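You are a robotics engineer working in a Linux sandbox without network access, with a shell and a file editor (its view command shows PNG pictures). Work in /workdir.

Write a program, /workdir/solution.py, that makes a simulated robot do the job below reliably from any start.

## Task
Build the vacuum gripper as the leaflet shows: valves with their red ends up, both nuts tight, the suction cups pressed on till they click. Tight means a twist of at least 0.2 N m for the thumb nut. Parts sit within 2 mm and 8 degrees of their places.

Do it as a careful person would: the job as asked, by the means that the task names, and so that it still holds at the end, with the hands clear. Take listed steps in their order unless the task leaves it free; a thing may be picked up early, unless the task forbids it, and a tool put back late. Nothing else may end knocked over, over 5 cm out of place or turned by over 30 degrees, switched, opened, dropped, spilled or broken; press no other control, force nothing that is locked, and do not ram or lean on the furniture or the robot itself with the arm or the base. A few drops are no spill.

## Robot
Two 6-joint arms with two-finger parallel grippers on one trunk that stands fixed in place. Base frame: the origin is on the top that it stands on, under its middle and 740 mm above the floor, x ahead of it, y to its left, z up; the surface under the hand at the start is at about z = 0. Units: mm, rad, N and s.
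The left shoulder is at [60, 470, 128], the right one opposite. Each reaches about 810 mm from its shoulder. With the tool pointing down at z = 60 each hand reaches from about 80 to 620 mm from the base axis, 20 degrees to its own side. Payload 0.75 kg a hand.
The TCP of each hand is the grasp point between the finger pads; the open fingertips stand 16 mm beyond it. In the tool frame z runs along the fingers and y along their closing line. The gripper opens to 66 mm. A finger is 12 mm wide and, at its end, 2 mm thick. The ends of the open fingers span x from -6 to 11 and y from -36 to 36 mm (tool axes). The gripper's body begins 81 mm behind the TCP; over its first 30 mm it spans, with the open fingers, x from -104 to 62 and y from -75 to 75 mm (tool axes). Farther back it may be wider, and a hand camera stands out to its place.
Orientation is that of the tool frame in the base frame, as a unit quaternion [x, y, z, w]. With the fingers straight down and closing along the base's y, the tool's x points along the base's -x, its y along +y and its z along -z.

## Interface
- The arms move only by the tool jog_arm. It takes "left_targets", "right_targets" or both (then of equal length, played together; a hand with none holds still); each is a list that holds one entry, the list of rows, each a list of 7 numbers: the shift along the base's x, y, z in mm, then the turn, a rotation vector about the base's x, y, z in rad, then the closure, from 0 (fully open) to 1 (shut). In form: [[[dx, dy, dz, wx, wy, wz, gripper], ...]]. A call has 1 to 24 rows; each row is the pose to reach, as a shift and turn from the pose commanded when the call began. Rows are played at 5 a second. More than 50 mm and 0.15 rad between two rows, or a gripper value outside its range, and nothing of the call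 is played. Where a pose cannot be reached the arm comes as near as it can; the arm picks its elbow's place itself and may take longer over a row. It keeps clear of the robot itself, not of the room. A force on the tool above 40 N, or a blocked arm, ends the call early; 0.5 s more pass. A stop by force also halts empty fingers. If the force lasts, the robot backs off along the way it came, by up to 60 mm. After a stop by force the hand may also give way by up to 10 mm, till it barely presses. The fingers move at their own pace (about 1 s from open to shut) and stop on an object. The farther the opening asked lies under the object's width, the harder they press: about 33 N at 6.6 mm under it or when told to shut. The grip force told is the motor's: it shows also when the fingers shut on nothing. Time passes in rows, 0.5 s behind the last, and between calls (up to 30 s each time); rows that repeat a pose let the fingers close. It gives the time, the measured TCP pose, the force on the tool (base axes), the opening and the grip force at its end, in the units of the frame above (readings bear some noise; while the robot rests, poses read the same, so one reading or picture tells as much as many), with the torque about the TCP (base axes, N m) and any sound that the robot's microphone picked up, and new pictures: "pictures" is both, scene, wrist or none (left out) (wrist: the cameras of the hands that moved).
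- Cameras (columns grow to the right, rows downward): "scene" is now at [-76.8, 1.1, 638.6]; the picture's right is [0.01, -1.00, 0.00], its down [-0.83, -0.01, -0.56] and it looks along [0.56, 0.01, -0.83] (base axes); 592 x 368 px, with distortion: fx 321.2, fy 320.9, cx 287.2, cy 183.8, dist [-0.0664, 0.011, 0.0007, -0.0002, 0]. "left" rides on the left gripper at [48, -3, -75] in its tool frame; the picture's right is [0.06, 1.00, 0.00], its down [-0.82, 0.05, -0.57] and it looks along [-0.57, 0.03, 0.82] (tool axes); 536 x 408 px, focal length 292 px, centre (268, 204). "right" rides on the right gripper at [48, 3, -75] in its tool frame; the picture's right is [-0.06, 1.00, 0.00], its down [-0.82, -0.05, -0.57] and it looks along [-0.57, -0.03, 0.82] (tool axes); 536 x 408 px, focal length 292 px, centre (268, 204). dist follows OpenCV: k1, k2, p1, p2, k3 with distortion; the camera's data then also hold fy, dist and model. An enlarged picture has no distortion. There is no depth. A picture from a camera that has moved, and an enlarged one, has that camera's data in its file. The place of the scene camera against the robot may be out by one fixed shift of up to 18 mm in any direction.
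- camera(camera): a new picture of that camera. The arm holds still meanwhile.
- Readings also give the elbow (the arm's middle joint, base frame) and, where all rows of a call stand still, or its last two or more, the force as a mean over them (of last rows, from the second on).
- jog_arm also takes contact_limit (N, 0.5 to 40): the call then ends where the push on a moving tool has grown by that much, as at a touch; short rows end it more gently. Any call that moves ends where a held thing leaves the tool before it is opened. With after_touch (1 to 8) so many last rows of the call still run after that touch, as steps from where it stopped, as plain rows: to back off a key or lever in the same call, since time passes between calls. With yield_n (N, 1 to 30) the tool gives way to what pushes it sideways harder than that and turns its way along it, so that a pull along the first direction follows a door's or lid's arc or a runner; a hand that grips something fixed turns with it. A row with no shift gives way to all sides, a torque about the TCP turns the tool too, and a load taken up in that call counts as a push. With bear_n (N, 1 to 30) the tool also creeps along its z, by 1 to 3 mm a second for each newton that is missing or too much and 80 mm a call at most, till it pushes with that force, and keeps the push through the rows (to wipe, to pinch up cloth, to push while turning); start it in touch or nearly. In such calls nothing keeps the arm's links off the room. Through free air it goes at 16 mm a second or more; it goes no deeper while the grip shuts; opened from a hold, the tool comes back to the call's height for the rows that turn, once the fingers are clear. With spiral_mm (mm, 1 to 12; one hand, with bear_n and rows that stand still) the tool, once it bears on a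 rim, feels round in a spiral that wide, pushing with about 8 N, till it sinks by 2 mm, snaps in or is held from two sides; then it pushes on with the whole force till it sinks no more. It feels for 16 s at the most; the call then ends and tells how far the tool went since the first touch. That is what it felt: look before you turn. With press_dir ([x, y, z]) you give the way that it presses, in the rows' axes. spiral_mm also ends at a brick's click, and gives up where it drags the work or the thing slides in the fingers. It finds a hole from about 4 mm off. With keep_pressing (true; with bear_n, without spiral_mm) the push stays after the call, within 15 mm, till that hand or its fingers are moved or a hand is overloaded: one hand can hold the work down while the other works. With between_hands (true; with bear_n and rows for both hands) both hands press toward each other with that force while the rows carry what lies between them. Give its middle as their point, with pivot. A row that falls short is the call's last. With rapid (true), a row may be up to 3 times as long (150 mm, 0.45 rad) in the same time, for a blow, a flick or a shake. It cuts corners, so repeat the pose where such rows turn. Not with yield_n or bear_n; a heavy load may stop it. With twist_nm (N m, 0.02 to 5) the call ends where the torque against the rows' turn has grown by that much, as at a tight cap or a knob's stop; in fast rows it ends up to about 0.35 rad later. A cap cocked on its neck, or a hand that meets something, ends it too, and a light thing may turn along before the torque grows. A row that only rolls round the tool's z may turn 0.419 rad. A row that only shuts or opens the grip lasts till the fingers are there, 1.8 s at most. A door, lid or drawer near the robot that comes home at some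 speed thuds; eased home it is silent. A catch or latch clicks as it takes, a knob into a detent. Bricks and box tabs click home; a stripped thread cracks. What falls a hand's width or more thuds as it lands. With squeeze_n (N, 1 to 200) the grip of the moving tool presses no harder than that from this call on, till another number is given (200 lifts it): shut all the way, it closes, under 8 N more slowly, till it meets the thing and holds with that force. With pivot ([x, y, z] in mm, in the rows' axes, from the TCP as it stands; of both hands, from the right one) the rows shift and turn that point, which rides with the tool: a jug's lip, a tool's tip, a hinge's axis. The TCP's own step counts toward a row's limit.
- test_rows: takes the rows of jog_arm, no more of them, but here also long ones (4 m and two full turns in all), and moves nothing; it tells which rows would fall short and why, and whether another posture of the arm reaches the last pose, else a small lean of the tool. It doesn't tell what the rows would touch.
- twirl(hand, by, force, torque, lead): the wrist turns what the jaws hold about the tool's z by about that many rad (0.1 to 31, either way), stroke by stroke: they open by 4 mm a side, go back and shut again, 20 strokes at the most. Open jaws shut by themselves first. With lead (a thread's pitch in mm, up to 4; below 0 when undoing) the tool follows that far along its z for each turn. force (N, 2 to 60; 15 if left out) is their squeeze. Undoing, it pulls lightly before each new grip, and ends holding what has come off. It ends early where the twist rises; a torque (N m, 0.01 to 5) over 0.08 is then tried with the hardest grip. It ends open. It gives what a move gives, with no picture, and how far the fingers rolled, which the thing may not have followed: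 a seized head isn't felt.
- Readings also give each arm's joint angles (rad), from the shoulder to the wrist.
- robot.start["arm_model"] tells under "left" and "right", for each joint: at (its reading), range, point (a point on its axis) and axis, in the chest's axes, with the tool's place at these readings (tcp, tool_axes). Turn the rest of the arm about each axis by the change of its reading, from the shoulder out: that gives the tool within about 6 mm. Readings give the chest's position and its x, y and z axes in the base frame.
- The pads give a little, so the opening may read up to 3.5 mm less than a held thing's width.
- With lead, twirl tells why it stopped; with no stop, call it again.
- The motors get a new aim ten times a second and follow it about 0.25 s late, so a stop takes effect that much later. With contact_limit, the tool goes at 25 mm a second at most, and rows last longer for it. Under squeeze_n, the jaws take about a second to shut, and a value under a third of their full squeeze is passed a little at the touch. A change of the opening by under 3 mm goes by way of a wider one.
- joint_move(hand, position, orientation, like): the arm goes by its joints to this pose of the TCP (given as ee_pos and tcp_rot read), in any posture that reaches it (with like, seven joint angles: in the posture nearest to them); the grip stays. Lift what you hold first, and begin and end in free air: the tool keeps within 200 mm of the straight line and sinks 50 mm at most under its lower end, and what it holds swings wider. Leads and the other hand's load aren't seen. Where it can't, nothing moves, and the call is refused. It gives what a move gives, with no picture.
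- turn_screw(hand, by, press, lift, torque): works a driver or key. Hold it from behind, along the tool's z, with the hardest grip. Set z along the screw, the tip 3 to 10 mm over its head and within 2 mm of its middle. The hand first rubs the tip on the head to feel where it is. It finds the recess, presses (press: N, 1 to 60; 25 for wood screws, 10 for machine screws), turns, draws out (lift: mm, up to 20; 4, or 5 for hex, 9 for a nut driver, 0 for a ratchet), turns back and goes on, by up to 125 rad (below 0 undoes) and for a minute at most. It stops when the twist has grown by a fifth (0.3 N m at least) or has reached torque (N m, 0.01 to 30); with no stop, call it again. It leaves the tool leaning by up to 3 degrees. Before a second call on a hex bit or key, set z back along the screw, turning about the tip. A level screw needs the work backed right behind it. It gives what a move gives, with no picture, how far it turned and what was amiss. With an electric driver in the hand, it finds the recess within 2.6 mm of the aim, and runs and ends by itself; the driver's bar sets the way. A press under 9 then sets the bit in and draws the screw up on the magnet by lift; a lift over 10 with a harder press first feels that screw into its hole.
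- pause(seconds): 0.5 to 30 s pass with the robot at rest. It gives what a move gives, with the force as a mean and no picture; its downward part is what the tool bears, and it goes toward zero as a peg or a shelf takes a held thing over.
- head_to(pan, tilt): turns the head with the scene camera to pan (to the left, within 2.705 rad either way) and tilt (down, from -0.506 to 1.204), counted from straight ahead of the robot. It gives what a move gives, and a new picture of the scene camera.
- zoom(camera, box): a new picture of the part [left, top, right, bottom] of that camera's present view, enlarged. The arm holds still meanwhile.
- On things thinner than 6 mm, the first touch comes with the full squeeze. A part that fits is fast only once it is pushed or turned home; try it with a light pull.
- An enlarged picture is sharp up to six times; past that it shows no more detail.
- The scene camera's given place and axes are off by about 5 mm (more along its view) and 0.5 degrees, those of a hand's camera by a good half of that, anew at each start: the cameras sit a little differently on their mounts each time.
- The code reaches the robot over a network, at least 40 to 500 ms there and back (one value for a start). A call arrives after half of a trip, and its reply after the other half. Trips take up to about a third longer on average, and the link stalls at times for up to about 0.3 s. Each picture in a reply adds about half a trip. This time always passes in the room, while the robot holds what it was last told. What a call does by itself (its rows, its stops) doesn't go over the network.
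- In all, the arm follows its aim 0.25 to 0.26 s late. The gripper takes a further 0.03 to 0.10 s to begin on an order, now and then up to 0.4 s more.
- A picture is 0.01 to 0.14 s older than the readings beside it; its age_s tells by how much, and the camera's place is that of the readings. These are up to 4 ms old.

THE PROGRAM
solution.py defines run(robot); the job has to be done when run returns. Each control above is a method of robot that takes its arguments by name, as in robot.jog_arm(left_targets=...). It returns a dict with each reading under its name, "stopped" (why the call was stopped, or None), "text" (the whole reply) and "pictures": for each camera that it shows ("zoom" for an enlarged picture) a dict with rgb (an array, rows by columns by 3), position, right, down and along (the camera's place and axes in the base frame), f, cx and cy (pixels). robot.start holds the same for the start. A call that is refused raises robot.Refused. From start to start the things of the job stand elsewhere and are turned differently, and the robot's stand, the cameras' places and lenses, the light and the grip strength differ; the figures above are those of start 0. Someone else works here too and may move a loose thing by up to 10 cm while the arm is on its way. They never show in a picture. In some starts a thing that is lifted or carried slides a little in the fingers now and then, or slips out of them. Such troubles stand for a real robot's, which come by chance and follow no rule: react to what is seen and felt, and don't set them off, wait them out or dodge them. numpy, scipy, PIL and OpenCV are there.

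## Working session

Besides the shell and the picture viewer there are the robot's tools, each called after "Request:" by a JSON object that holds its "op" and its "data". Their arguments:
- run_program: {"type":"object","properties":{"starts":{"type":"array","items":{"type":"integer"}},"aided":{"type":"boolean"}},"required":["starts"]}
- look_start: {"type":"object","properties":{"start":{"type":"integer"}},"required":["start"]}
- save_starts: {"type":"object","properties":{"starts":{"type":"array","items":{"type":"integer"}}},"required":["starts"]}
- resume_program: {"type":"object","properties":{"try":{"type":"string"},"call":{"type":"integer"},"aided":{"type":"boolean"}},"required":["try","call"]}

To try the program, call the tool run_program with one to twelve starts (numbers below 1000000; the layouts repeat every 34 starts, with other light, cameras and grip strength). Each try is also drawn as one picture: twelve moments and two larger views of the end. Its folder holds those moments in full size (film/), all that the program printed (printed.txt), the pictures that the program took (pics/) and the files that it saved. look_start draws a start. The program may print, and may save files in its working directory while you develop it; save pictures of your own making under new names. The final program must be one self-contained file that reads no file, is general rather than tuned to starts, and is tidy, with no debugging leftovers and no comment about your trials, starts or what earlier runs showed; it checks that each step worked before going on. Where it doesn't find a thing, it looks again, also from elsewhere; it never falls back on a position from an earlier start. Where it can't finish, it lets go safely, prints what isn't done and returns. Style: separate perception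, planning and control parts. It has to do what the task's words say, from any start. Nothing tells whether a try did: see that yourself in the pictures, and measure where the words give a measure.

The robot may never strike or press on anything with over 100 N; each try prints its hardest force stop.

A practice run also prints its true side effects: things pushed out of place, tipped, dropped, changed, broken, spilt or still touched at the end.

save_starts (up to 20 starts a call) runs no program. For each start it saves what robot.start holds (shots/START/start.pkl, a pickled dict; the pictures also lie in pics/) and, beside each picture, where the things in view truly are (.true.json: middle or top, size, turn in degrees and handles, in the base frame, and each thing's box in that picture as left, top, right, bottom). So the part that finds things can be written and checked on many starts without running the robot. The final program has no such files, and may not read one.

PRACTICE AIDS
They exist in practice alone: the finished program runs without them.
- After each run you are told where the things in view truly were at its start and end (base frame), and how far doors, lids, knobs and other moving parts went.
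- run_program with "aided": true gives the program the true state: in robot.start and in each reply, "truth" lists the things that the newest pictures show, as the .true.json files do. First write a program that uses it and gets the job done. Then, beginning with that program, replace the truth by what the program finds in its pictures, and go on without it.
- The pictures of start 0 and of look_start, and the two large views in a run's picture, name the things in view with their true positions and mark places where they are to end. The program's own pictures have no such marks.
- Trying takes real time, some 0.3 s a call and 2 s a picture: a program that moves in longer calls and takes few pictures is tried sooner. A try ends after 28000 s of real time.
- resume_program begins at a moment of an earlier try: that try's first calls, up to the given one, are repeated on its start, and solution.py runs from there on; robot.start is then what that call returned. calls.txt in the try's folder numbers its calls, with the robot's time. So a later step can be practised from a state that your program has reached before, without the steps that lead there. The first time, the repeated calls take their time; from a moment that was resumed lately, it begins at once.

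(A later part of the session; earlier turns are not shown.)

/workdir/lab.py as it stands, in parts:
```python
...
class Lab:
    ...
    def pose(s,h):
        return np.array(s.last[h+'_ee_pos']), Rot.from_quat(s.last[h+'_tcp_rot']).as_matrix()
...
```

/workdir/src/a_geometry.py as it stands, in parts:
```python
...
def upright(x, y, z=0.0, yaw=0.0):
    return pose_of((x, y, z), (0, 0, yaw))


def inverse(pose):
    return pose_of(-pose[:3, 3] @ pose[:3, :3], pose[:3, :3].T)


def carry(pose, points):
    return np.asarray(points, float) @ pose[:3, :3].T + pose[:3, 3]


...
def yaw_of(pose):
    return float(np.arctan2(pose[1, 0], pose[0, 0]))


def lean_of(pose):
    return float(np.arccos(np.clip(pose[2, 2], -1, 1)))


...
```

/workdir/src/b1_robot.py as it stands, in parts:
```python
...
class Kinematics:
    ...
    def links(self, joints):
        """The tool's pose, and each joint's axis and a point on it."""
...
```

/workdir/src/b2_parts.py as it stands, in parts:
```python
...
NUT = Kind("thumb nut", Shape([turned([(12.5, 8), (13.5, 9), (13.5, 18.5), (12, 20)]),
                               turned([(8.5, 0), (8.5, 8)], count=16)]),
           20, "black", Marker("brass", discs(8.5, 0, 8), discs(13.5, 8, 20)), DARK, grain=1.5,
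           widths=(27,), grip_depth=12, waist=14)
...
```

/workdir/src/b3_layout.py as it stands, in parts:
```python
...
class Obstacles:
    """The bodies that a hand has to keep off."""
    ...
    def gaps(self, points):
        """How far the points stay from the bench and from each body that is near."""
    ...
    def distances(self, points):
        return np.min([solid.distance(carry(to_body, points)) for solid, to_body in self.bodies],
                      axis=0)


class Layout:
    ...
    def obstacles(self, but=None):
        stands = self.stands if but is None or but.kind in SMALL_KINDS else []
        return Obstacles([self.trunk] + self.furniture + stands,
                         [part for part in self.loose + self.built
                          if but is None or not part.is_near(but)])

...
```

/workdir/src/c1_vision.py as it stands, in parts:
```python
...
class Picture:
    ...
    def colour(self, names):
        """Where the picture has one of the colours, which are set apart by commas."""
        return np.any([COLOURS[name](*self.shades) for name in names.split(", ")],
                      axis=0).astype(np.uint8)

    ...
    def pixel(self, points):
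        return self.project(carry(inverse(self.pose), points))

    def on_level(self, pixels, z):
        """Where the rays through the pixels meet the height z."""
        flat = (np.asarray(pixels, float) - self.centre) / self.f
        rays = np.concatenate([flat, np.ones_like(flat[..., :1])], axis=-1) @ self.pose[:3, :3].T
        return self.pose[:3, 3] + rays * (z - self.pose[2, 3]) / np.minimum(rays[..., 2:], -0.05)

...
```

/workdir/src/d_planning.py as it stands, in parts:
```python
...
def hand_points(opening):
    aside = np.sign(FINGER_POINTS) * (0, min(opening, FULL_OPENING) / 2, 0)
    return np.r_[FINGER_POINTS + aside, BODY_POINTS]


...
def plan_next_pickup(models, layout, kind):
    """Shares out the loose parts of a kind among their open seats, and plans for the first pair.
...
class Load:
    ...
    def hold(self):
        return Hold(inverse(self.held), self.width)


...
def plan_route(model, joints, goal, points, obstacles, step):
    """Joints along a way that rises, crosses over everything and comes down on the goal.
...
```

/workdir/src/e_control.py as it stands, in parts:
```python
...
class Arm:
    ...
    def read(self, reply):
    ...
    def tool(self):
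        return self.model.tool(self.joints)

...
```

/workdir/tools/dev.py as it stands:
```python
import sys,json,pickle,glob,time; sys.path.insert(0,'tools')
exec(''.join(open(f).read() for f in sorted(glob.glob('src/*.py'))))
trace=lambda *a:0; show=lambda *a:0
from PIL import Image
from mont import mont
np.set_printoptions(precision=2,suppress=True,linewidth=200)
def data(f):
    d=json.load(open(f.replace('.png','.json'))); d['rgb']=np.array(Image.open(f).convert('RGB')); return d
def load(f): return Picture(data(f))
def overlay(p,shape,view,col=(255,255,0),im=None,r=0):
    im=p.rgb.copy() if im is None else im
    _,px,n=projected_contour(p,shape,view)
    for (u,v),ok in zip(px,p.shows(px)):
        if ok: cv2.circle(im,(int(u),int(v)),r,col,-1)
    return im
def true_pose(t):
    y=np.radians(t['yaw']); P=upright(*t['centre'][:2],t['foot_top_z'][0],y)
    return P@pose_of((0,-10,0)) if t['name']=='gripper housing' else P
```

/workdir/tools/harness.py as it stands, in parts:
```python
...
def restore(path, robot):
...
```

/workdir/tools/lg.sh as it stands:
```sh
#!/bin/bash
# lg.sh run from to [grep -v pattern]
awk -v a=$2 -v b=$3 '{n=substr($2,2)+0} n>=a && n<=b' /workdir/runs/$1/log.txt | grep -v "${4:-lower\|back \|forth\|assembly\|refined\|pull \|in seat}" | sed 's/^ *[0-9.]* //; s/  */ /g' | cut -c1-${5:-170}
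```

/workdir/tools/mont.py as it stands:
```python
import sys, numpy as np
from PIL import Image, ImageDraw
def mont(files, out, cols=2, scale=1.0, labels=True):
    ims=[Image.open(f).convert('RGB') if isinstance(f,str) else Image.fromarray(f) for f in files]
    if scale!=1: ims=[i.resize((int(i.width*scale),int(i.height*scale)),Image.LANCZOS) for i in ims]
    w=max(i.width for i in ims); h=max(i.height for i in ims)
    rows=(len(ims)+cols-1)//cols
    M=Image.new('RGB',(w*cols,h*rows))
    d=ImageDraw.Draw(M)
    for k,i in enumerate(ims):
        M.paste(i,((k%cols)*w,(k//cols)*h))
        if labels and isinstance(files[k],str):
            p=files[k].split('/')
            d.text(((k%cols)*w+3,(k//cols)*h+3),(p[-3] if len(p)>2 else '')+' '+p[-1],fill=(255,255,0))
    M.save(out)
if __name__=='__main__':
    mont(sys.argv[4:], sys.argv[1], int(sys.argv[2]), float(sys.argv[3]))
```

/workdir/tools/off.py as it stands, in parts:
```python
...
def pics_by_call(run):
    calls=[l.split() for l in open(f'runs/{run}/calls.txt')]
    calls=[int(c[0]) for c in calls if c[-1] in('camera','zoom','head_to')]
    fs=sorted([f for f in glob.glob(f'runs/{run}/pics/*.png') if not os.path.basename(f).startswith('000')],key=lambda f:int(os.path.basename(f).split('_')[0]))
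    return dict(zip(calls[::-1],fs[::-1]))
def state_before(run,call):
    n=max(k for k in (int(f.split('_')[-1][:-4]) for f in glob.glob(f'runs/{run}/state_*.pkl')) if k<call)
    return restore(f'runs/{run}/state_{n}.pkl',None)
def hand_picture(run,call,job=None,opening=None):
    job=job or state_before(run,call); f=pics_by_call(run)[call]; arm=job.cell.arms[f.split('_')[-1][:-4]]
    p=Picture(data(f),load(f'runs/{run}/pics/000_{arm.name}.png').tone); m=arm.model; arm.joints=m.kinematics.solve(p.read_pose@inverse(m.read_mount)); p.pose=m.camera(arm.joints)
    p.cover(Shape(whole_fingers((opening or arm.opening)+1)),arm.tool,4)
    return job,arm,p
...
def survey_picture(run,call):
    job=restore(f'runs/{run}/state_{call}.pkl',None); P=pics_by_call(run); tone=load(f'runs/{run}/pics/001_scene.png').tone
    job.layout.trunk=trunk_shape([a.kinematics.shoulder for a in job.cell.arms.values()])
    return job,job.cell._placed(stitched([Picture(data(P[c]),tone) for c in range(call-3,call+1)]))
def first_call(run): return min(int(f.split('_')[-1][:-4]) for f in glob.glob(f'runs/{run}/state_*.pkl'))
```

View /workdir/v/a.png

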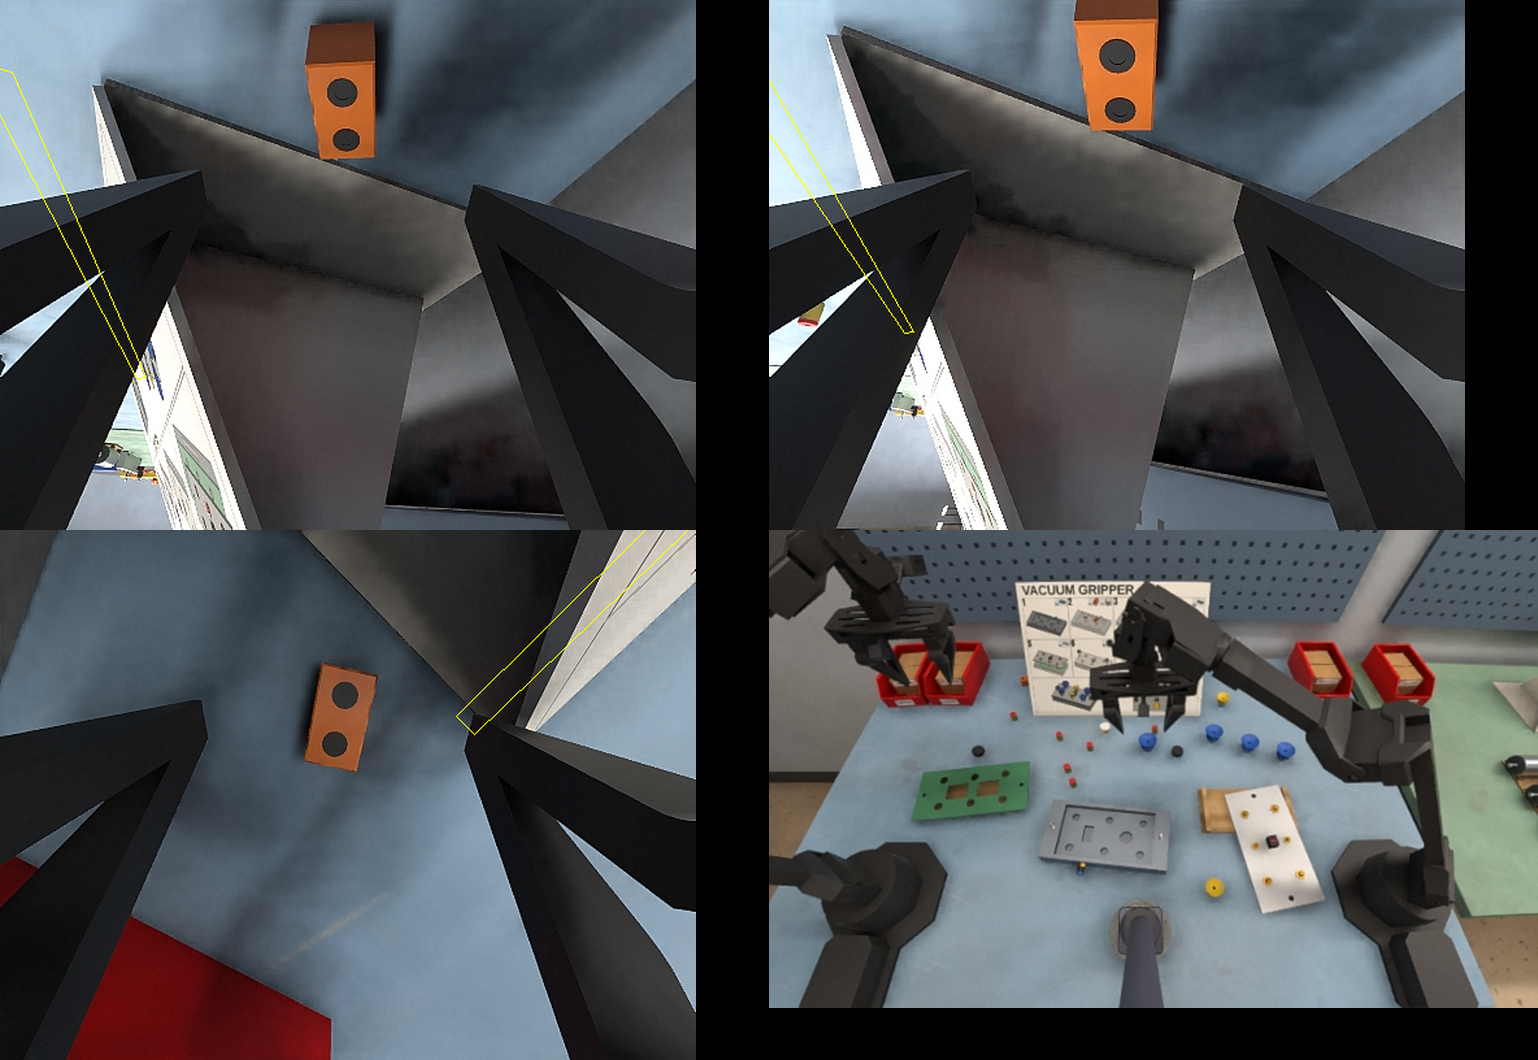

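```bash
cd /workdir && cat > /tmp/t1.py <<'E'
exec(open('/workdir/tools/off.py').read())
run='027_start11'
job,arm,p=hand_picture(run,63,opening=66)
c=job.layout.furniture[0].corners
F=upright(*((c[0]+c[3])/2)[:2],0,np.arctan2(*(c[1]-c[0])[1::-1]))
print('cam',carry(inverse(F),p.pose[:3,3]))
for n,px in dict(front=(105,80),edge=(470,210),strutfoot=(423,305),strut2=(200,248),far=(545,207),sheet=(95,87),rightfar=(696,82)).items():
    print(n,[carry(inverse(F),p.on_level(np.array(px)/1.3,z)).round() for z in (0,5)])
job,arm,p=hand_picture(run,97,opening=66)
for n,px in dict(e1=(302,0),e2=(465,170),sheet=(530,198)).items():
    print(n,[carry(inverse(F),p.on_level(np.array(px)/1.3,z)).round() for z in (0,5)])
print(carry(inverse(F),(630,300,0)))
E
python /tmp/t1.py; grep -i -m3 "leaflet" runs/027_start11/printed.txt | cut -c1-400; grep -ih -A12 "leaflet" shots/11/pics/*scene*.true.json | tr -d '\n ' | cut -c1-600; python tools/mont.py v/a.png 2 1.0 runs/027_start11/film/0[34]*
```

```text
cam [ 93.67 320.73 117.43]
front [array([ 40., 221.,   0.]), array([ 42., 225.,   5.])]
edge [array([193., 204.,   0.]), array([189., 209.,   5.])]
strutfoot [array([224., 101.,   0.]), array([218., 111.,   5.])]
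strut2 [array([ 71., 124.,   0.]), array([ 72., 133.,   5.])]
far [array([225., 218.,   0.]), array([220., 222.,   5.])]
sheet [array([ 36., 217.,   0.]), array([ 39., 221.,   5.])]
rightfar [array([225., 285.,   0.]), array([219., 287.,   5.])]
e1 [array([158., 208.,   0.]), array([157., 209.,   5.])]
e2 [array([ 77., 219.,   0.]), array([ 79., 219.,   5.])]
sheet [array([ 49., 212.,   0.]), array([ 52., 213.,   5.])]
[114.79 248.82   0.  ]
```

View /workdir/v/a.png

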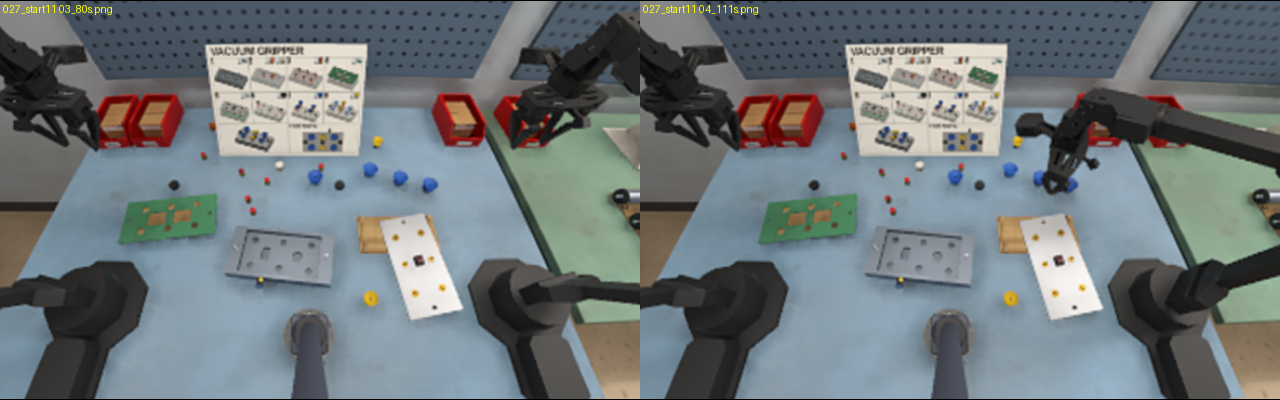

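```bash
cd /workdir && cat > /tmp/t1.py <<'E'
exec(open('/workdir/tools/off.py').read())
for d in sorted(glob.glob('runs/02[67]_*')):
    run=os.path.basename(d); out=[]
    for f in sorted(glob.glob(d+'/state_*.pkl'),key=lambda f:int(f.split('_')[-1][:-4]))[::6]:
        job=restore(f,None); c=job.layout.furniture[0].corners
        s=str(np.r_[c[0,:2],c[3,:2]].round().astype(int).tolist())
        if s not in out: out.append(s)
    print(run,' '.join(out[:4]))
job,p=survey_picture('027_start11',first_call('027_start11'))
m=p.colour('white')&(1-p.covered)
mont([p.rgb,np.dstack([m*255,m*255,p.covered*255]).astype(np.uint8),load('runs/027_start11/pics/000_scene.png').rgb],'v/a.png',2,0.7)
E
python /tmp/t1.py
```

```text
026_start10 [580, -160, 570, 261] [580, -160, 570, 262]
026_start11 [508, -158, 515, 265] [505, -169, 517, 251] [505, -169, 519, 253]
026_start12 [572, -287, 557, 135]
026_start13 [550, -300, 544, 121]
026_start14 [557, -212, 560, 206] [557, -213, 560, 207] [557, -213, 563, 206]
026_start15 [521, -258, 523, 164]
026_start16 [559, -152, 555, 268]
026_start2 [563, -246, 563, 176] [563, -246, 563, 174]
026_start4 [539, -239, 552, 180] [539, -241, 552, 180]
026_start5 [517, -230, 516, 192] [517, -230, 514, 192]
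026_start6 [572, -272, 554, 148]
026_start9 [559, -248, 548, 173]
027_start0 [574, -218, 573, 204]
027_start1 [541, -238, 570, 181]
027_start10 [580, -159, 570, 262] [580, -161, 570, 260] [580, -159, 570, 260]
027_start11 [507, -158, 515, 265] [511, -141, 580, 279]
027_start12 [573, -287, 558, 135]
027_start17 [572, -180, 575, 242] [572, -180, 567, 239] [572, -180, 567, 240] [572, -180, 569, 241]
027_start18 [567, -190, 556, 231]
027_start19 [561, -125, 563, 295]
027_start3 [540, -162, 544, 259] [540, -162, 544, 258] [540, -161, 544, 258]
027_start4 [539, -241, 551, 180] [539, -240, 551, 180] [539, -240, 553, 182] [539, -241, 553, 182]
027_start7 [570, -235, 541, 184]
027_start9 [559, -247, 549, 175]
```

View /workdir/v/a.png

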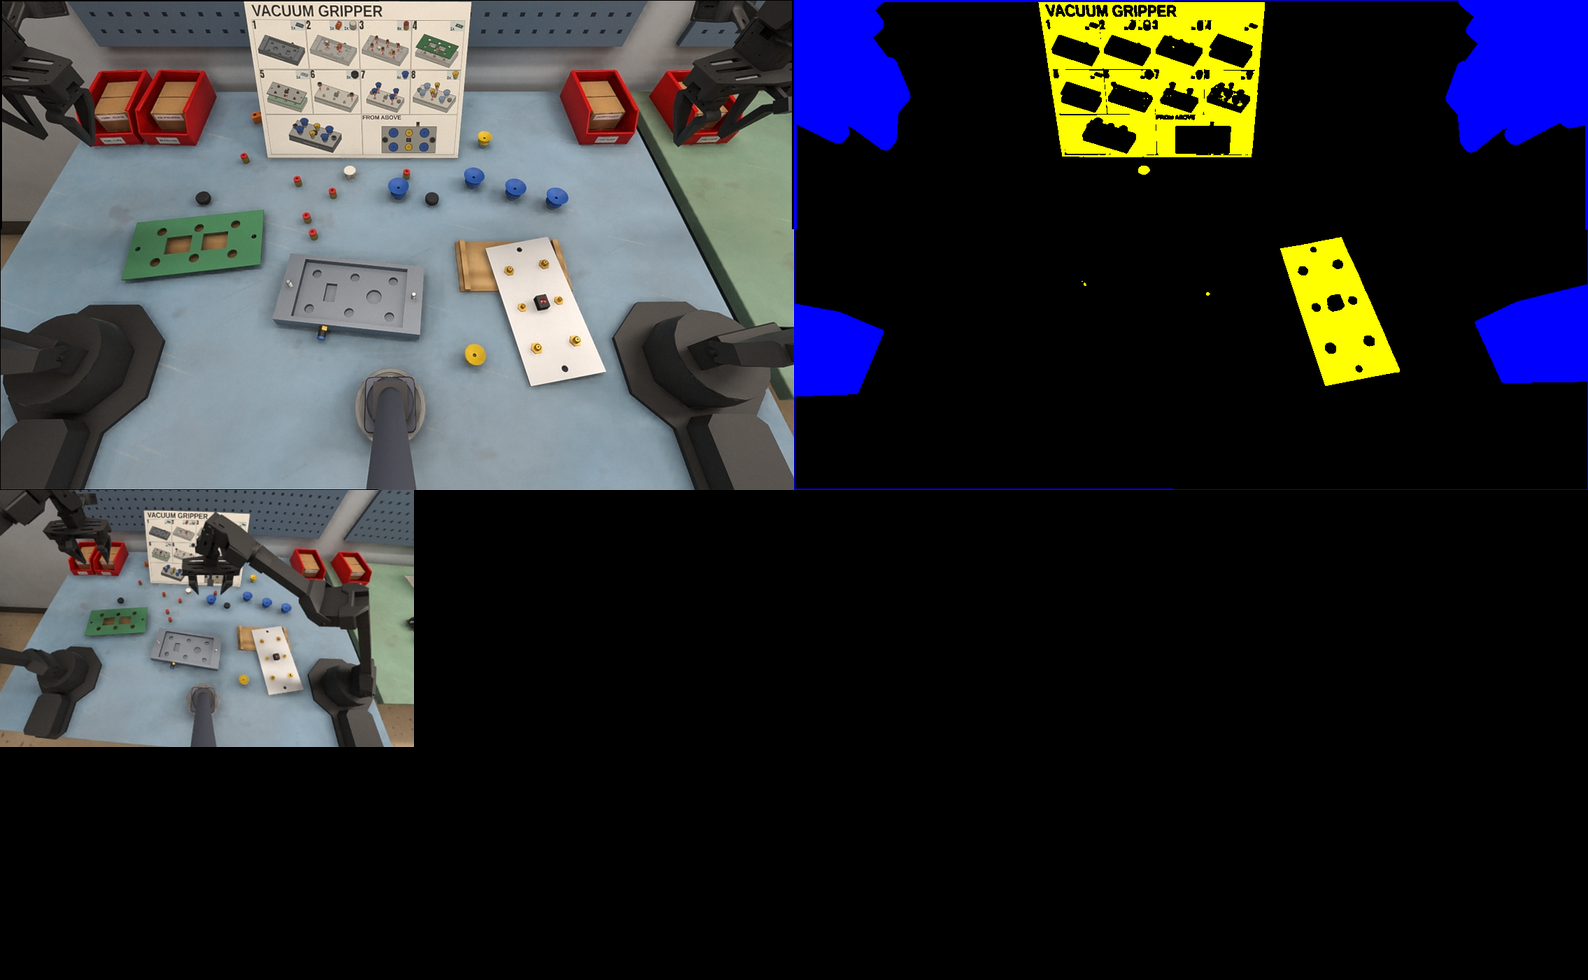

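```bash
cd /workdir && tools/lg.sh 027_start11 0 61 "lower\|assembly\|stand" 190 | head -40; cat runs/027_start11/printed.txt | cut -c1-300 | tail -12; python - <<'E'
import json,glob
for s in range(20):
    f=glob.glob(f'/workdir/shots/{s}/pics/*scene*.true.json')
    if not f: continue
    T=json.load(open(f[0])); T=T if isinstance(T,list) else T.get('things',T)
    print(s,[(t['name'][:6],[round(v) for v in t['centre'][:2]]) for t in T if t['centre'][0]>530])
E
```

```text
#0 DROPS {'ejector': 0, 'large cup': 0}
#28 errors 10 [-0.85 0.51 -0.18 0.9 -2.12 -1.37 -0.94 0.08 1.81 -6.1 -3.2 2.54 2.85 -0.31 0.24 -0.05] [ 0.05 -0.08 -0.5 ]
#28 errors 10 [-0.43 -1. -0.04 0.36 0.27 -2.23 0.91 0.56 3.18 1.17 1.41 -1.39 -0.94 0.04 -0.14 -0.05] [0.04 0.2 1.77]
#33 scene [ 0.15 -0.12 -0.61 -0.06 0.52 -0.12] 735 790
#33 survey gas98 cup96 lar94 lar92 lar91 lar90 sma92 sma67 thu85 thu68 fil95 val82 val79 val79 val76 val76 val76 1 4
#61 FETCH ejector left tilt 24 18 7.0 upright [629. 301. 11.] seat [38. 0.]
Setback: the left arm was stopped: stopped in row 2 (left hand): the force on the tool passed its limit at 40 N (the readings are from after the stop); the commanded pose is now the measured one
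Setback: test drop
Setback: the ejector has slipped out of the left hand
Setback: the ejector isn't where it was seen
Setback: the ejector is nowhere to be seen
Setback: the ejector isn't where it was seen
Setback: the ejector is nowhere to be seen
Setback: the ejector isn't where it was seen
Setback: the ejector is nowhere to be seen
Not done: ejector, filter, valve, valve, valve, valve, valve, valve, gasket, cup plate, thumb nut, thumb nut, large cup, large cup, large cup, large cup, small cup, small cup
0 [('check ', [544, 243])]
1 []
2 []
3 [('thumb ', [546, 356])]
4 []
5 []
6 []
7 [('filter', [581, 298])]
8 [('check ', [531, 307])]
9 []
10 [('check ', [550, 371]), ('large ', [575, -220])]
11 [('ejecto', [622, 307])]
12 [('check ', [549, 286])]
13 []
14 [('check ', [535, 499]), ('filter', [576, 340]), ('large ', [550, 257]), ('large ', [553, -273])]
15 []
16 [('check ', [581, 357])]
17 [('filter', [543, 282]), ('large ', [586, -248]), ('large ', [601, -355])]
18 []
19 [('ejecto', [536, 345])]
```

```bash
cd /workdir && cat > /tmp/t1.py <<'E'
exec(open('/workdir/tools/off.py').read())
run='027_start11'
P=pics_by_call(run); job=restore(f'runs/{run}/state_33.pkl',None); L=job.layout
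ob=Obstacles(L.furniture[:1],[])
last={}; ims=[]
for c in sorted(P):
    if 33<c<=77 and 'zoom' not in P[c]:
        _,arm,p=hand_picture(run,c,job,66); m=arm.model
        pts=hand_points(66); s=''
        if arm.name in last:
            path=plan_route(m,last[arm.name],arm.tool,pts,L.obstacles(),40.)
            s=min(ob.distances(carry(m.tool(j),pts)).min() for j in path).round()
        last[arm.name]=arm.joints
        q=m.kinematics.links(arm.joints)[2]
        print(c,arm.name,arm.tool[:3,3].round(),round(180-57.3*lean_of(arm.tool)),'gap',ob.distances(carry(arm.tool,pts)).min().round(),'fore',ob.distances(np.linspace(q[2],q[4],9)).min().round(),'route',s)
E
python /tmp/t1.py
```

```text
35 left [156. 102. 149.] 0 gap 312.0 fore 428.0 route 
37 left [159. 102. 149.] 0 gap 310.0 fore 425.0 route 310.0
40 right [129. -43. 146.] 0 gap 336.0 fore 457.0 route 
43 left [109. 239. 153.] 1 gap 362.0 fore 481.0 route 310.0
45 left [299.  42. 146.] 0 gap 173.0 fore 287.0 route 173.0
47 left [282. 221. 153.] 0 gap 158.0 fore 311.0 route 151.0
50 right [ 130. -247.  151.] 0 gap 332.0 fore 452.0 route 326.0
52 right [ 300. -237.  150.] 0 gap 167.0 fore 287.0 route 167.0
55 left [460.  22. 131.] 24 gap 35.0 fore 191.0 route 35.0
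58 left [133. 353. 152.] 1 gap 340.0 fore 460.0 route 35.0
61 left [480. 240. 144.] 8 gap 4.0 fore 132.0 route 4.0
63 left [629. 306.  70.] 24 gap 12.0 fore 129.0 route -3.0
65 left [631. 297.  64.] 32 gap 12.0 fore 143.0 route 10.0
67 left [630. 301.  73.] 24 gap 4.0 fore 123.0 route 4.0
69 left [626. 311.  62.] 43 gap 21.0 fore 185.0 route 4.0
71 left [630. 295.  67.] 32 gap 9.0 fore 142.0 route 9.0
73 left [630. 304.  71.] 24 gap 6.0 fore 125.0 route 6.0
75 left [631. 300.  66.] 32 gap 10.0 fore 148.0 route 6.0
77 left [627. 303.  69.] 24 gap 5.0 fore 123.0 route 5.0
```

```bash
cd /workdir && grep -n "stopped in" runs/027_start7/log.txt | cut -c1-120; tools/lg.sh 027_start7 300 420 "lower\|assembly\|stand\|refined\|survey" 170 | head -50
```

```text
198: 558.5 #353    [jog_arm] stopped in row 12 (left hand): the torque grew by the amount asked; the commanded pose is n
224: 642.4 #401    [jog_arm] stopped in row 1 (right hand): the force on the tool passed its limit at 46 N (the readings
233: 677.6 #420    [jog_arm] stopped in row 1 (right hand): the force on the tool passed its limit at 44 N (the readings
234: 677.6 #420 SETBACK the right arm was stopped: stopped in row 1 (right hand): the force on the tool passed its limit
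242: 709.8 #436    [jog_arm] stopped in row 1 (right hand): the force on the tool passed its limit at 41 N (the readings
243: 709.8 #436 SETBACK the right arm was stopped: stopped in row 1 (right hand): the force on the tool passed its limit
#302 FETCH thumb nut left tilt 0 27 7.0 upright [127. 106. 10.] seat [-105. 0.]
#305 seen [ 0.47 0.4 0.28 -0. -0. 0. ] upright 1.0
#315 gripped 25.9 [-1.69 -2.15 -0.09]
#315 DELIVER thumb nut seat [289. 64. 39.] lean 0 tool 0 1
#318 held thumb nut [-0.56 0.05 -0.47] [-0. -0.68 0. ] 56 58
#322 nut set [-0.11 0.42 8.16] [-4.2, 6.8, 6.7] -2.4 2.4
#324 pulled 1.25 -14.6
#327 back [-1.56 -0.52 -0.45] lean 0.3
#329 forth [ 0.79 0.44 -1.35] lean 0.7 turned 4.8 twist 0.02 [1.6, -1.4, -0.7] 26.2
#331 back [ 0.27 -0.17 0.42] lean 0.6
#333 forth [ 0.84 0.27 -0.35] lean 0.9 turned 9.6 twist 0.02 [0.7, -2.7, -0.4] 26.2
#335 back [-0.98 0.44 0.73] lean 0.4
#337 forth [ 2.2 -0.45 1.22] lean 1.1 turned 14.4 twist 0.01 [-0.1, 2.2, 0.9] 26.2
#339 back [-0.32 -0.41 1.71] lean 0.5
#341 forth [ 0.44 -0.01 1.03] lean 0.9 turned 19.2 twist 0.05 [-1.3, 3.7, 4.5] 26.2
#343 back [ 0.59 -1.33 1.35] lean 0.7
#345 forth [ 2.24 -0.5 -0.51] lean 1.2 turned 24.0 twist -0.00 [1.0, -1.7, 3.0] 26.2
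#347 back [-0.83 -0.62 -1.04] lean 0.8
#349 forth [ 0.83 -0.04 -1.47] lean 0.8 turned 28.8 twist 0.05 [1.0, -1.2, 3.0] 26.2
#351 back [-0.67 1.47 -2.66] lean 0.4
#353 [jog_arm] stopped in row 12 (left hand): the torque grew by the amount asked; the commanded pose is now the measured one stopped in row 12 (left hand): the torque gr
#353 forth [-2.52 0.61 -2.71] lean 0.1 turned 33.1 twist -0.17 [2.3, -1.1, 0.0] 26.5
#358 pull [-0.7 -0.28 -0.04] 0.850 0.09 25.9 [1.8, -3.0, -1.0]
#359 pull [-0.75 -0.16 0.13] 0.906 0.22 25.9 [1.5, -2.2, 0.1]
#360 pull [-0.82 0.07 0.17] 0.972 0.24 25.9 [1.6, -2.4, -0.5]
#361 pull [-0.6 0.25 0.15] 1.042 0.28 25.9 [0.0, -2.7, 0.2]
#362 pull [-0.61 0.57 -0.01] 1.101 0.36 25.9 [1.9, -3.4, 0.7]
#363 pull [-0.5 0.75 -0.04] 1.168 0.39 25.9 [0.6, -3.8, -0.6]
#363 tighten [0. 0.08 0.21 0.22 0.26 0.34 0.37] 0.02
#367 in seat [-0.45 0.77 0.19 -0.08 -0.04 0.01] 101 103
#367 seated True ('thumb nut', [-3.7, -1.1, 0.0], 0)
#367 FETCH thumb nut right tilt 0 27 7.0 upright [ 115. -200. 10.] seat [105. 0.]
#371 seen [-1.07 -0.1 0.26 0. -0. -0. ] upright 1.0
#377 gripped 26.5 [ 0.15 0.06 -0.04]
#377 DELIVER thumb nut seat [ 230. -137. 39.] lean 0 tool 0 1
#381 DROPPED thumb nut [ 203. -145. 103.] 24 31
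#381 SETBACK test drop [('thumb nut', [178.0, -204.0, 10.0], 180), ('large suction cup', [481.0, -299.0, 16.0], 76)]
#381 LOST thumb nut [ 220.48 -138.83 131.45]
#390 FETCH thumb nut right tilt 142 27 7.0 upside down [ 184. -203. 10.] seat [105. 0.]
#393 seen [ 2.09 0.14 0.61 0.02 -0.09 0. ] upside down 1.0
#401 [jog_arm] stopped in row 1 (right hand): the force on the tool passed its limit at 46 N (the readings are from after the stop); the commanded pose is now the measure
#401 SETBACK the fingers don't get hold of the thumb nut [('thumb nut', [178.0, -204.0, 10.0], 180), ('large suction cup', [481.0, -299.0, 16.0], 76)]
#410 FETCH thumb nut right tilt 142 27 7.0 upside down [ 184. -203. 10.] seat [105. 0.]
#413 seen [ 1.21 0.16 0.48 -0.03 0.03 0. ] upside down 1.0
#420 [jog_arm] stopped in row 1 (right hand): the force on the tool passed its limit at 44 N (the readings are from after the stop); the commanded pose is now the measure
#420 SETBACK the right arm was stopped: stopped in row 1 (right hand): the force on the tool passed its limit at 44 N (the readings are from after the stop); the commande
```

```bash
cd /workdir && cat > /tmp/t1.py <<'E'
exec(open('/workdir/tools/off.py').read())
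run='027_start7'
job=state_before(run,393); L=job.layout
plan=plan_next_pickup(job.cell.models,L,NUT); goal=plan.source@plan.hold.tool
print(plan.arm,goal.round(2),plan.gap)
pts=carry(goal,hand_points(27+14)); ob=L.obstacles(plan.part)
print(np.sort(ob.gaps(pts))[:5], 'low',pts[:,2].min())
d=ob.distances(pts); print(pts[d.argmin()],hand_points(41)[d.argmin()],d.min())
print([s.corners.round() for s in L.stands]); print(L.assembly[:3,3],yaw_of(L.assembly))
job2,arm,p=hand_picture(run,393,job,66)
_,s=survey_picture(run,max(k for k in (int(f.split('_')[-1][:-4]) for f in glob.glob(f'runs/{run}/state_*.pkl')) if k<389))
im=s.rgb.copy()
for u,v in s.pixel(pts).astype(int): cv2.circle(im,(int(u),int(v)),0,(255,255,0))
for st in L.stands:
    for u,v in s.pixel(st.corners).astype(int): cv2.circle(im,(int(u),int(v)),2,(255,0,255))
mont([p.rgb,im[250:658,450:986]],'v/a.png',2,1.4)
E
python /tmp/t1.py; sed -n 393,402p runs/027_start7/calls.txt
```

```text
right [[   0.76    0.26    0.59  177.09]
 [   0.21   -0.97    0.16 -205.34]
 [   0.62    0.     -0.79   12.11]
 [   0.      0.      0.      1.  ]] 7.0
[ 1.4 20.  20.  20.  20. ] low -1.6015282634804766
[ 152.73 -148.22   54.61] [ 19.32 -61.38 -39.  ] 17.76955965135005
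[array([[337., 147.,  -0.],
       [334., 347.,  -0.],
       [234., 345.,  -0.],
       [237., 145.,  -0.],
       [337., 147.,   3.],
       [334., 347.,   3.],
       [234., 345.,   3.],
       [237., 145.,   3.],
       [337., 154.,   3.],
       [337., 164.,   3.],
       [237., 162.,   3.],
       [237., 152.,   3.],
       [337., 154.,  14.],
       [337., 164.,  14.],
       [237., 162.,  14.],
       [237., 152.,  14.],
       [334., 330.,   3.],
       [334., 340.,   3.],
       [234., 338.,   3.],
       [234., 328.,   3.],
       [334., 330.,  14.],
       [334., 340.,  14.],
       [234., 338.,  14.],
       [234., 328.,  14.]]), array([[ 370., -413.,    0.],
       [ 348., -214.,    0.],
       [ 249., -225.,    0.],
       [ 271., -424.,    0.],
       [ 370., -413.,    3.],
       [ 348., -214.,    3.],
       [ 249., -225.,    3.],
       [ 271., -424.,    3.],
       [ 369., -406.,    3.],
       [ 368., -396.,    3.],
       [ 269., -407.,    3.],
       [ 270., -417.,    3.],
       [ 369., -406.,   14.],
       [ 368., -396.,   14.],
       [ 269., -407.,   14.],
       [ 270., -417.,   14.],
       [ 350., -231.,    3.],
       [ 349., -221.,    3.],
       [ 250., -232.,    3.],
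       [ 251., -242.,    3.],
       [ 350., -231.,   14.],
       [ 349., -221.,   14.],
       [ 250., -232.,   14.],
       [ 251., -242.,   14.]])]
[259.24 -36.48   0.  ] -1.8643114341146787
393 634.1 s camera
394 635.4 s jog_arm
395 636.7 s jog_arm
396 637.6 s jog_arm
397 638.6 s jog_arm
398 639.5 s jog_arm
399 640.5 s jog_arm
400 641.4 s jog_arm
401 642.4 s jog_arm
402 643.6 s jog_arm
```

View /workdir/v/a.png

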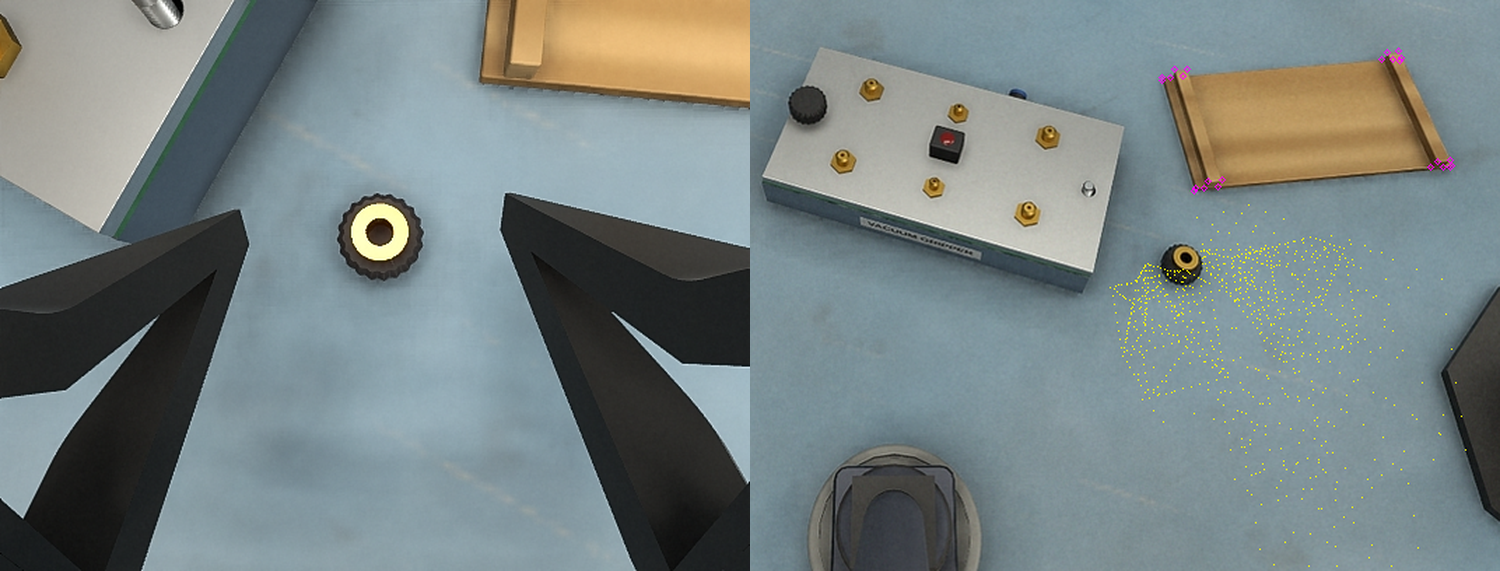

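```bash
cd /workdir && grep -h -B3 "robot's body\|fell short\|falls short" runs/02[3-7]*/log.txt | cut -c1-330 | head -24; cat tools/mc.py | head -60
```

```text
 408.4 #275      lower [-0.84 -0.08 -0.53] [2.2, 4.5, 6.2] 17.7 0
 411.1 #278    in seat [-1.3  -0.46 -0.79 -0.29  0.66 -0.02] 337 351
 411.1 #278    seated True ('cup plate', [-0.2, -3.8, 0.0], 0)
 424.2 #281    [jog_arm] None right hand out of reach, approached as far as the arm can: row 16 (row 16: the arm would meet the robot's body; short by 6.0 mm and 0.0 rad)
--
 459.3 #306    in seat [-0.05  0.07 -1.01 -0.23  0.69  0.04] 329 340
 459.3 #306    seated True ('cup plate', [-2.6, 3.1, 0.0], 0)
 459.3 #306 FETCH thumb nut right tilt 16 27 upright [ -52. -431.   10.] seat [105.   0.]
 466.7 #308    [jog_arm] None right hand out of reach, approached as far as the arm can: row 12 (row 12: the arm would meet the robot's body; short by 8.0 mm and 0.0 rad)
 466.7 #309 SETBACK a thumb nut isn't where it was seen []
 474.8 #315 survey thu88 thu86 lar95 lar91 lar90 lar90 sma79 sma68 2 4
 474.8 #315 FETCH thumb nut right tilt 16 27 upright [ -51. -430.   10.] seat [105.   0.]
 485.1 #317    [jog_arm] None right hand out of reach, approached as far as the arm can: row 14 (row 14: the arm would meet the robot's body; short by 10.0 mm and 0.0 rad)
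 485.1 #318 SETBACK a thumb nut isn't where it was seen []
 493.8 #324 survey thu88 thu86 lar95 lar91 lar90 lar90 sma79 sma67 2 4
 493.8 #324 FETCH thumb nut right tilt 16 27 upright [ -52. -431.   10.] seat [105.   0.]
 504.0 #326    [jog_arm] None right hand out of reach, approached as far as the arm can: row 14 (row 14: the arm would meet the robot's body; short by 9.0 mm and 0.0 rad)
 504.0 #327 SETBACK a thumb nut isn't where it was seen []
 512.1 #333 survey thu88 thu86 lar95 lar91 lar90 lar90 sma79 sma68 2 4
 512.1 #333 FETCH thumb nut right tilt 16 27 upright [ -51. -431.   10.] seat [105.   0.]
 522.4 #335    [jog_arm] None right hand out of reach, approached as far as the arm can: row 14 (row 14: the arm would meet the robot's body; short by 9.0 mm and 0.0 rad)
 522.4 #336 SETBACK a thumb nut isn't where it was seen []
 530.5 #342 survey thu87 thu86 lar95 lar91 lar91 lar90 sma79 sma68 2 4
 530.5 #342 FETCH thumb nut right tilt 16 27 upright [ -52. -432.   10.] seat [105.   0.]
# Monte Carlo of the planner: parts fallen at random places
exec(open('/workdir/tools/off.py').read())
trace=lambda *a:0
import collections
seed=int(sys.argv[1]); N=int(sys.argv[2])
rng=np.random.default_rng(seed)
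runs=sorted(glob.glob('runs/026_start*'))
def fall(kind,t):
    l=lean_of(t); r=0 if l<0.7 else kind.lying if l<2.3 else np.pi
    if abs(l-r)<0.01: return t
    ax=unit(np.cross(UP,t[:3,2])); t=turn_about(Part(kind,t).middle,ax*(r-l))@t
    return shifted(t,-Part(kind,t).foot*UP)
def case(run,kind):
    job=restore(f'{run}/state_{first_call(run[5:])}.pkl',None); L=job.layout; M=job.cell.models
    L.trunk=trunk_shape([a.kinematics.shoulder for a in job.cell.arms.values()])
    seats=[s for s in SEATS if s.kind is kind]; n=SEATS.index(seats[rng.integers(len(seats))])
    for s in SEATS[:n+1]:
        ps=[p for p in L.loose if p.kind is s.kind]
        if not ps: return None
        part=ps[rng.integers(len(ps))]; L.loose.remove(part)
        if s.kind in (GASKET,PLATE) and not any(sh.distance(part.middle[None]*(1,1,0))[0]<20 for sh in L.stands):
            L.stands.append(Shape(bulk=[carry(levelled(part.pose),so.corners) for so in STAND.shape.solids]))
    L.filled=SEATS[:n]; seat=SEATS[n]
    a,b=part.middle,(L.assembly@seat.pose)[:3,3]
    for _ in range(200):
        spot=a+(b-a)*rng.random()+rng.normal(0,45,3); 
        spot[2]=L.levels_under(spot,kind)[0]
        rest=rng.choice([0,kind.lying,np.pi],p=(0.1,0.7,0.2)); poses=list(leaning_poses(kind,rest)); rest=round(float(rest),1)
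        p=Part(kind,shifted(poses[rng.integers(len(poses))],spot),1,True)
        pts=carry(p.pose,surface_points(kind.shape.corners[ConvexHull(kind.shape.corners).vertices],6.0))+0.6*UP
        if L.obstacles().gaps(pts).min()>0 and spot[0]>0: break
    L.loose=[q for q in L.loose]+[p]
    steps=[]
    for k in range(6):
        plan=plan_pickup(M,L,p,seat)
        if plan is None: return (kind.name,rest,spot.round().tolist(),steps,'NONE',p.middle.round().tolist())
        ld=Load(p,seat,plan.source@plan.hold.tool,inverse(plan.hold.tool),plan.hold.width,plan.hold.width)
        L.loose.remove(p); s,t=plan_placing(M,plan.arm,L,ld,0)
        steps.append('%s%d'%(plan.arm[0],np.degrees(plan.hold.tilt)+.5))
        if s: return (kind.name,rest,spot.round().tolist(),steps,'ok')
        steps.append(int(np.degrees(lean_of(t)))); p=Part(kind,fall(kind,t),1,True); L.loose.append(p)
    return (kind.name,rest,spot.round().tolist(),steps,'LOOP')
C=collections.Counter(); t0=time.time()
for i in range(N):
    run=runs[rng.integers(len(runs))]; kind=[VALVE,VALVE,LARGE_CUP,SMALL_CUP,NUT,EJECTOR,FILTER][i%7]
    r=case(run,kind)
    if r is None: continue
    C[r[4],len(r[3])//2+1 if r[4]=='ok' else 0]+=1
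    if r[4]!='ok' or len(r[3])>7: print(run[14:],*r)
print(sorted(C.items()),round(time.time()-t0))
```

```bash
cd /workdir && grep -B3 "robot's body" runs/02[67]*/log.txt | cut -c1-250 | head -14; cat > /tmp/t1.py <<'E'
exec(open('/workdir/tools/off.py').read())
run='027_start7'
P=pics_by_call(run)
for c in sorted(P):
    if c>436 and 'zoom' not in P[c]:
        job,arm,p=hand_picture(run,c); q=arm.kinematics.links(arm.joints)[2]
        print(c,arm.name,arm.tool[:3,3].round(),round(180-57.3*lean_of(arm.tool)),'wrist',(q[4]-q[0]).round(),arm.joints)
E
python /tmp/t1.py | head -12
```

```text
runs/026_start15/log.txt- 672.1 #438      lower [ 0.54  0.5  -0.1 ] [0.2, -0.5, 5.1] 39.4 0
runs/026_start15/log.txt- 674.5 #441    in seat [ 0.52  0.19 -0.43  0.31 -0.01  0.06] 144 146
runs/026_start15/log.txt- 674.5 #441    seated True ('large suc', [5.9, 3.8, 0.0], 0)
runs/026_start15/log.txt: 681.0 #443    [jog_arm] None right hand out of reach, approached as far as the arm can: row 10 (row 10: the arm would meet the robot's body; short by 4.0 mm and 0.017 rad)
--
runs/027_start7/log.txt- 760.0 #463      lower [ 0.2   0.26 -0.45] [3.0, -0.7, 6.2] 26.2 0
runs/027_start7/log.txt- 770.7 #468    refined [0.17 0.11 0.19] 120 124
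runs/027_start7/log.txt- 770.7 #468 FETCH thumb nut right tilt 40 27 7.0 lying [  90. -301.   14.] seat [105.   0.]
runs/027_start7/log.txt: 781.6 #470    [jog_arm] None right hand out of reach, approached as far as the arm can: row 16 (row 16: the arm would meet the robot's body; short by 4.0 mm and 0.0 rad)
runs/027_start7/log.txt- 781.6 #471    refined [0.88 0.6  0.55] 48 48
runs/027_start7/log.txt- 781.6 #471    seen [ 0.88  0.6   0.55 -0.16  0.43 -1.6 ] lying 1.0
runs/027_start7/log.txt: 782.9 #472    [jog_arm] None right hand out of reach, approached as far as the arm can: row 1 (row 1: the arm would meet the robot's body; short by 13.0 mm and 0.017 rad)
runs/027_start7/log.txt: 783.8 #473    [jog_arm] None right hand out of reach, approached as far as the arm can: row 1 (row 1: the arm would meet the robot's body; short by 4.0 mm and 0.0 rad)
runs/027_start7/log.txt: 784.8 #474    [jog_arm] None right hand out of reach, approached as far as the arm can: row 1 (row 1: the arm would meet the robot's body; short by 8.0 mm and 0.0 rad)
444 right [ 178. -226.   73.] 0 wrist [129. 239. 146.] [ 1.08 -0.14  2.27  0.07  1.07  0.03]
447 right [ 175. -202.   53.] 37 wrist [  4. 237.  84.] [ 1.55 -0.09  2.48 -0.88  0.87 -1.16]
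458 right [  93. -295.   48.] 52 wrist [192. 215.  43.] [ 0.84  0.17  2.33  0.51  1.52 -2.85]
468 right [  92. -324.   80.] 0 wrist [ 36. 145. 153.] [ 1.33 -0.61  2.62  0.06  1.18 -0.25]
471 right [  81. -303.   87.] 49 wrist [-120.  121.   89.] [ 2.35 -0.33  2.69 -0.7   1.41  2.41]
491 right [  94. -322.   76.] 0 wrist [ 40. 148. 149.] [ 1.31 -0.58  2.62  0.06  1.16 -0.27]
494 right [  84. -306.   87.] 49 wrist [-118.  119.   89.] [ 2.35 -0.34  2.7  -0.7   1.41  2.41]
514 right [  92. -326.   78.] 0 wrist [ 38. 142. 151.] [ 1.31 -0.61  2.63  0.07  1.17 -0.27]
517 right [  83. -304.   86.] 49 wrist [-119.  122.   89.] [ 2.34 -0.33  2.69 -0.7   1.41  2.41]
537 right [  92. -322.   81.] 0 wrist [ 38. 147. 154.] [ 1.32 -0.6   2.61  0.07  1.19 -0.27]
540 right [  81. -305.   87.] 50 wrist [-121.  119.   89.] [ 2.37 -0.33  2.69 -0.69  1.42  2.43]
```

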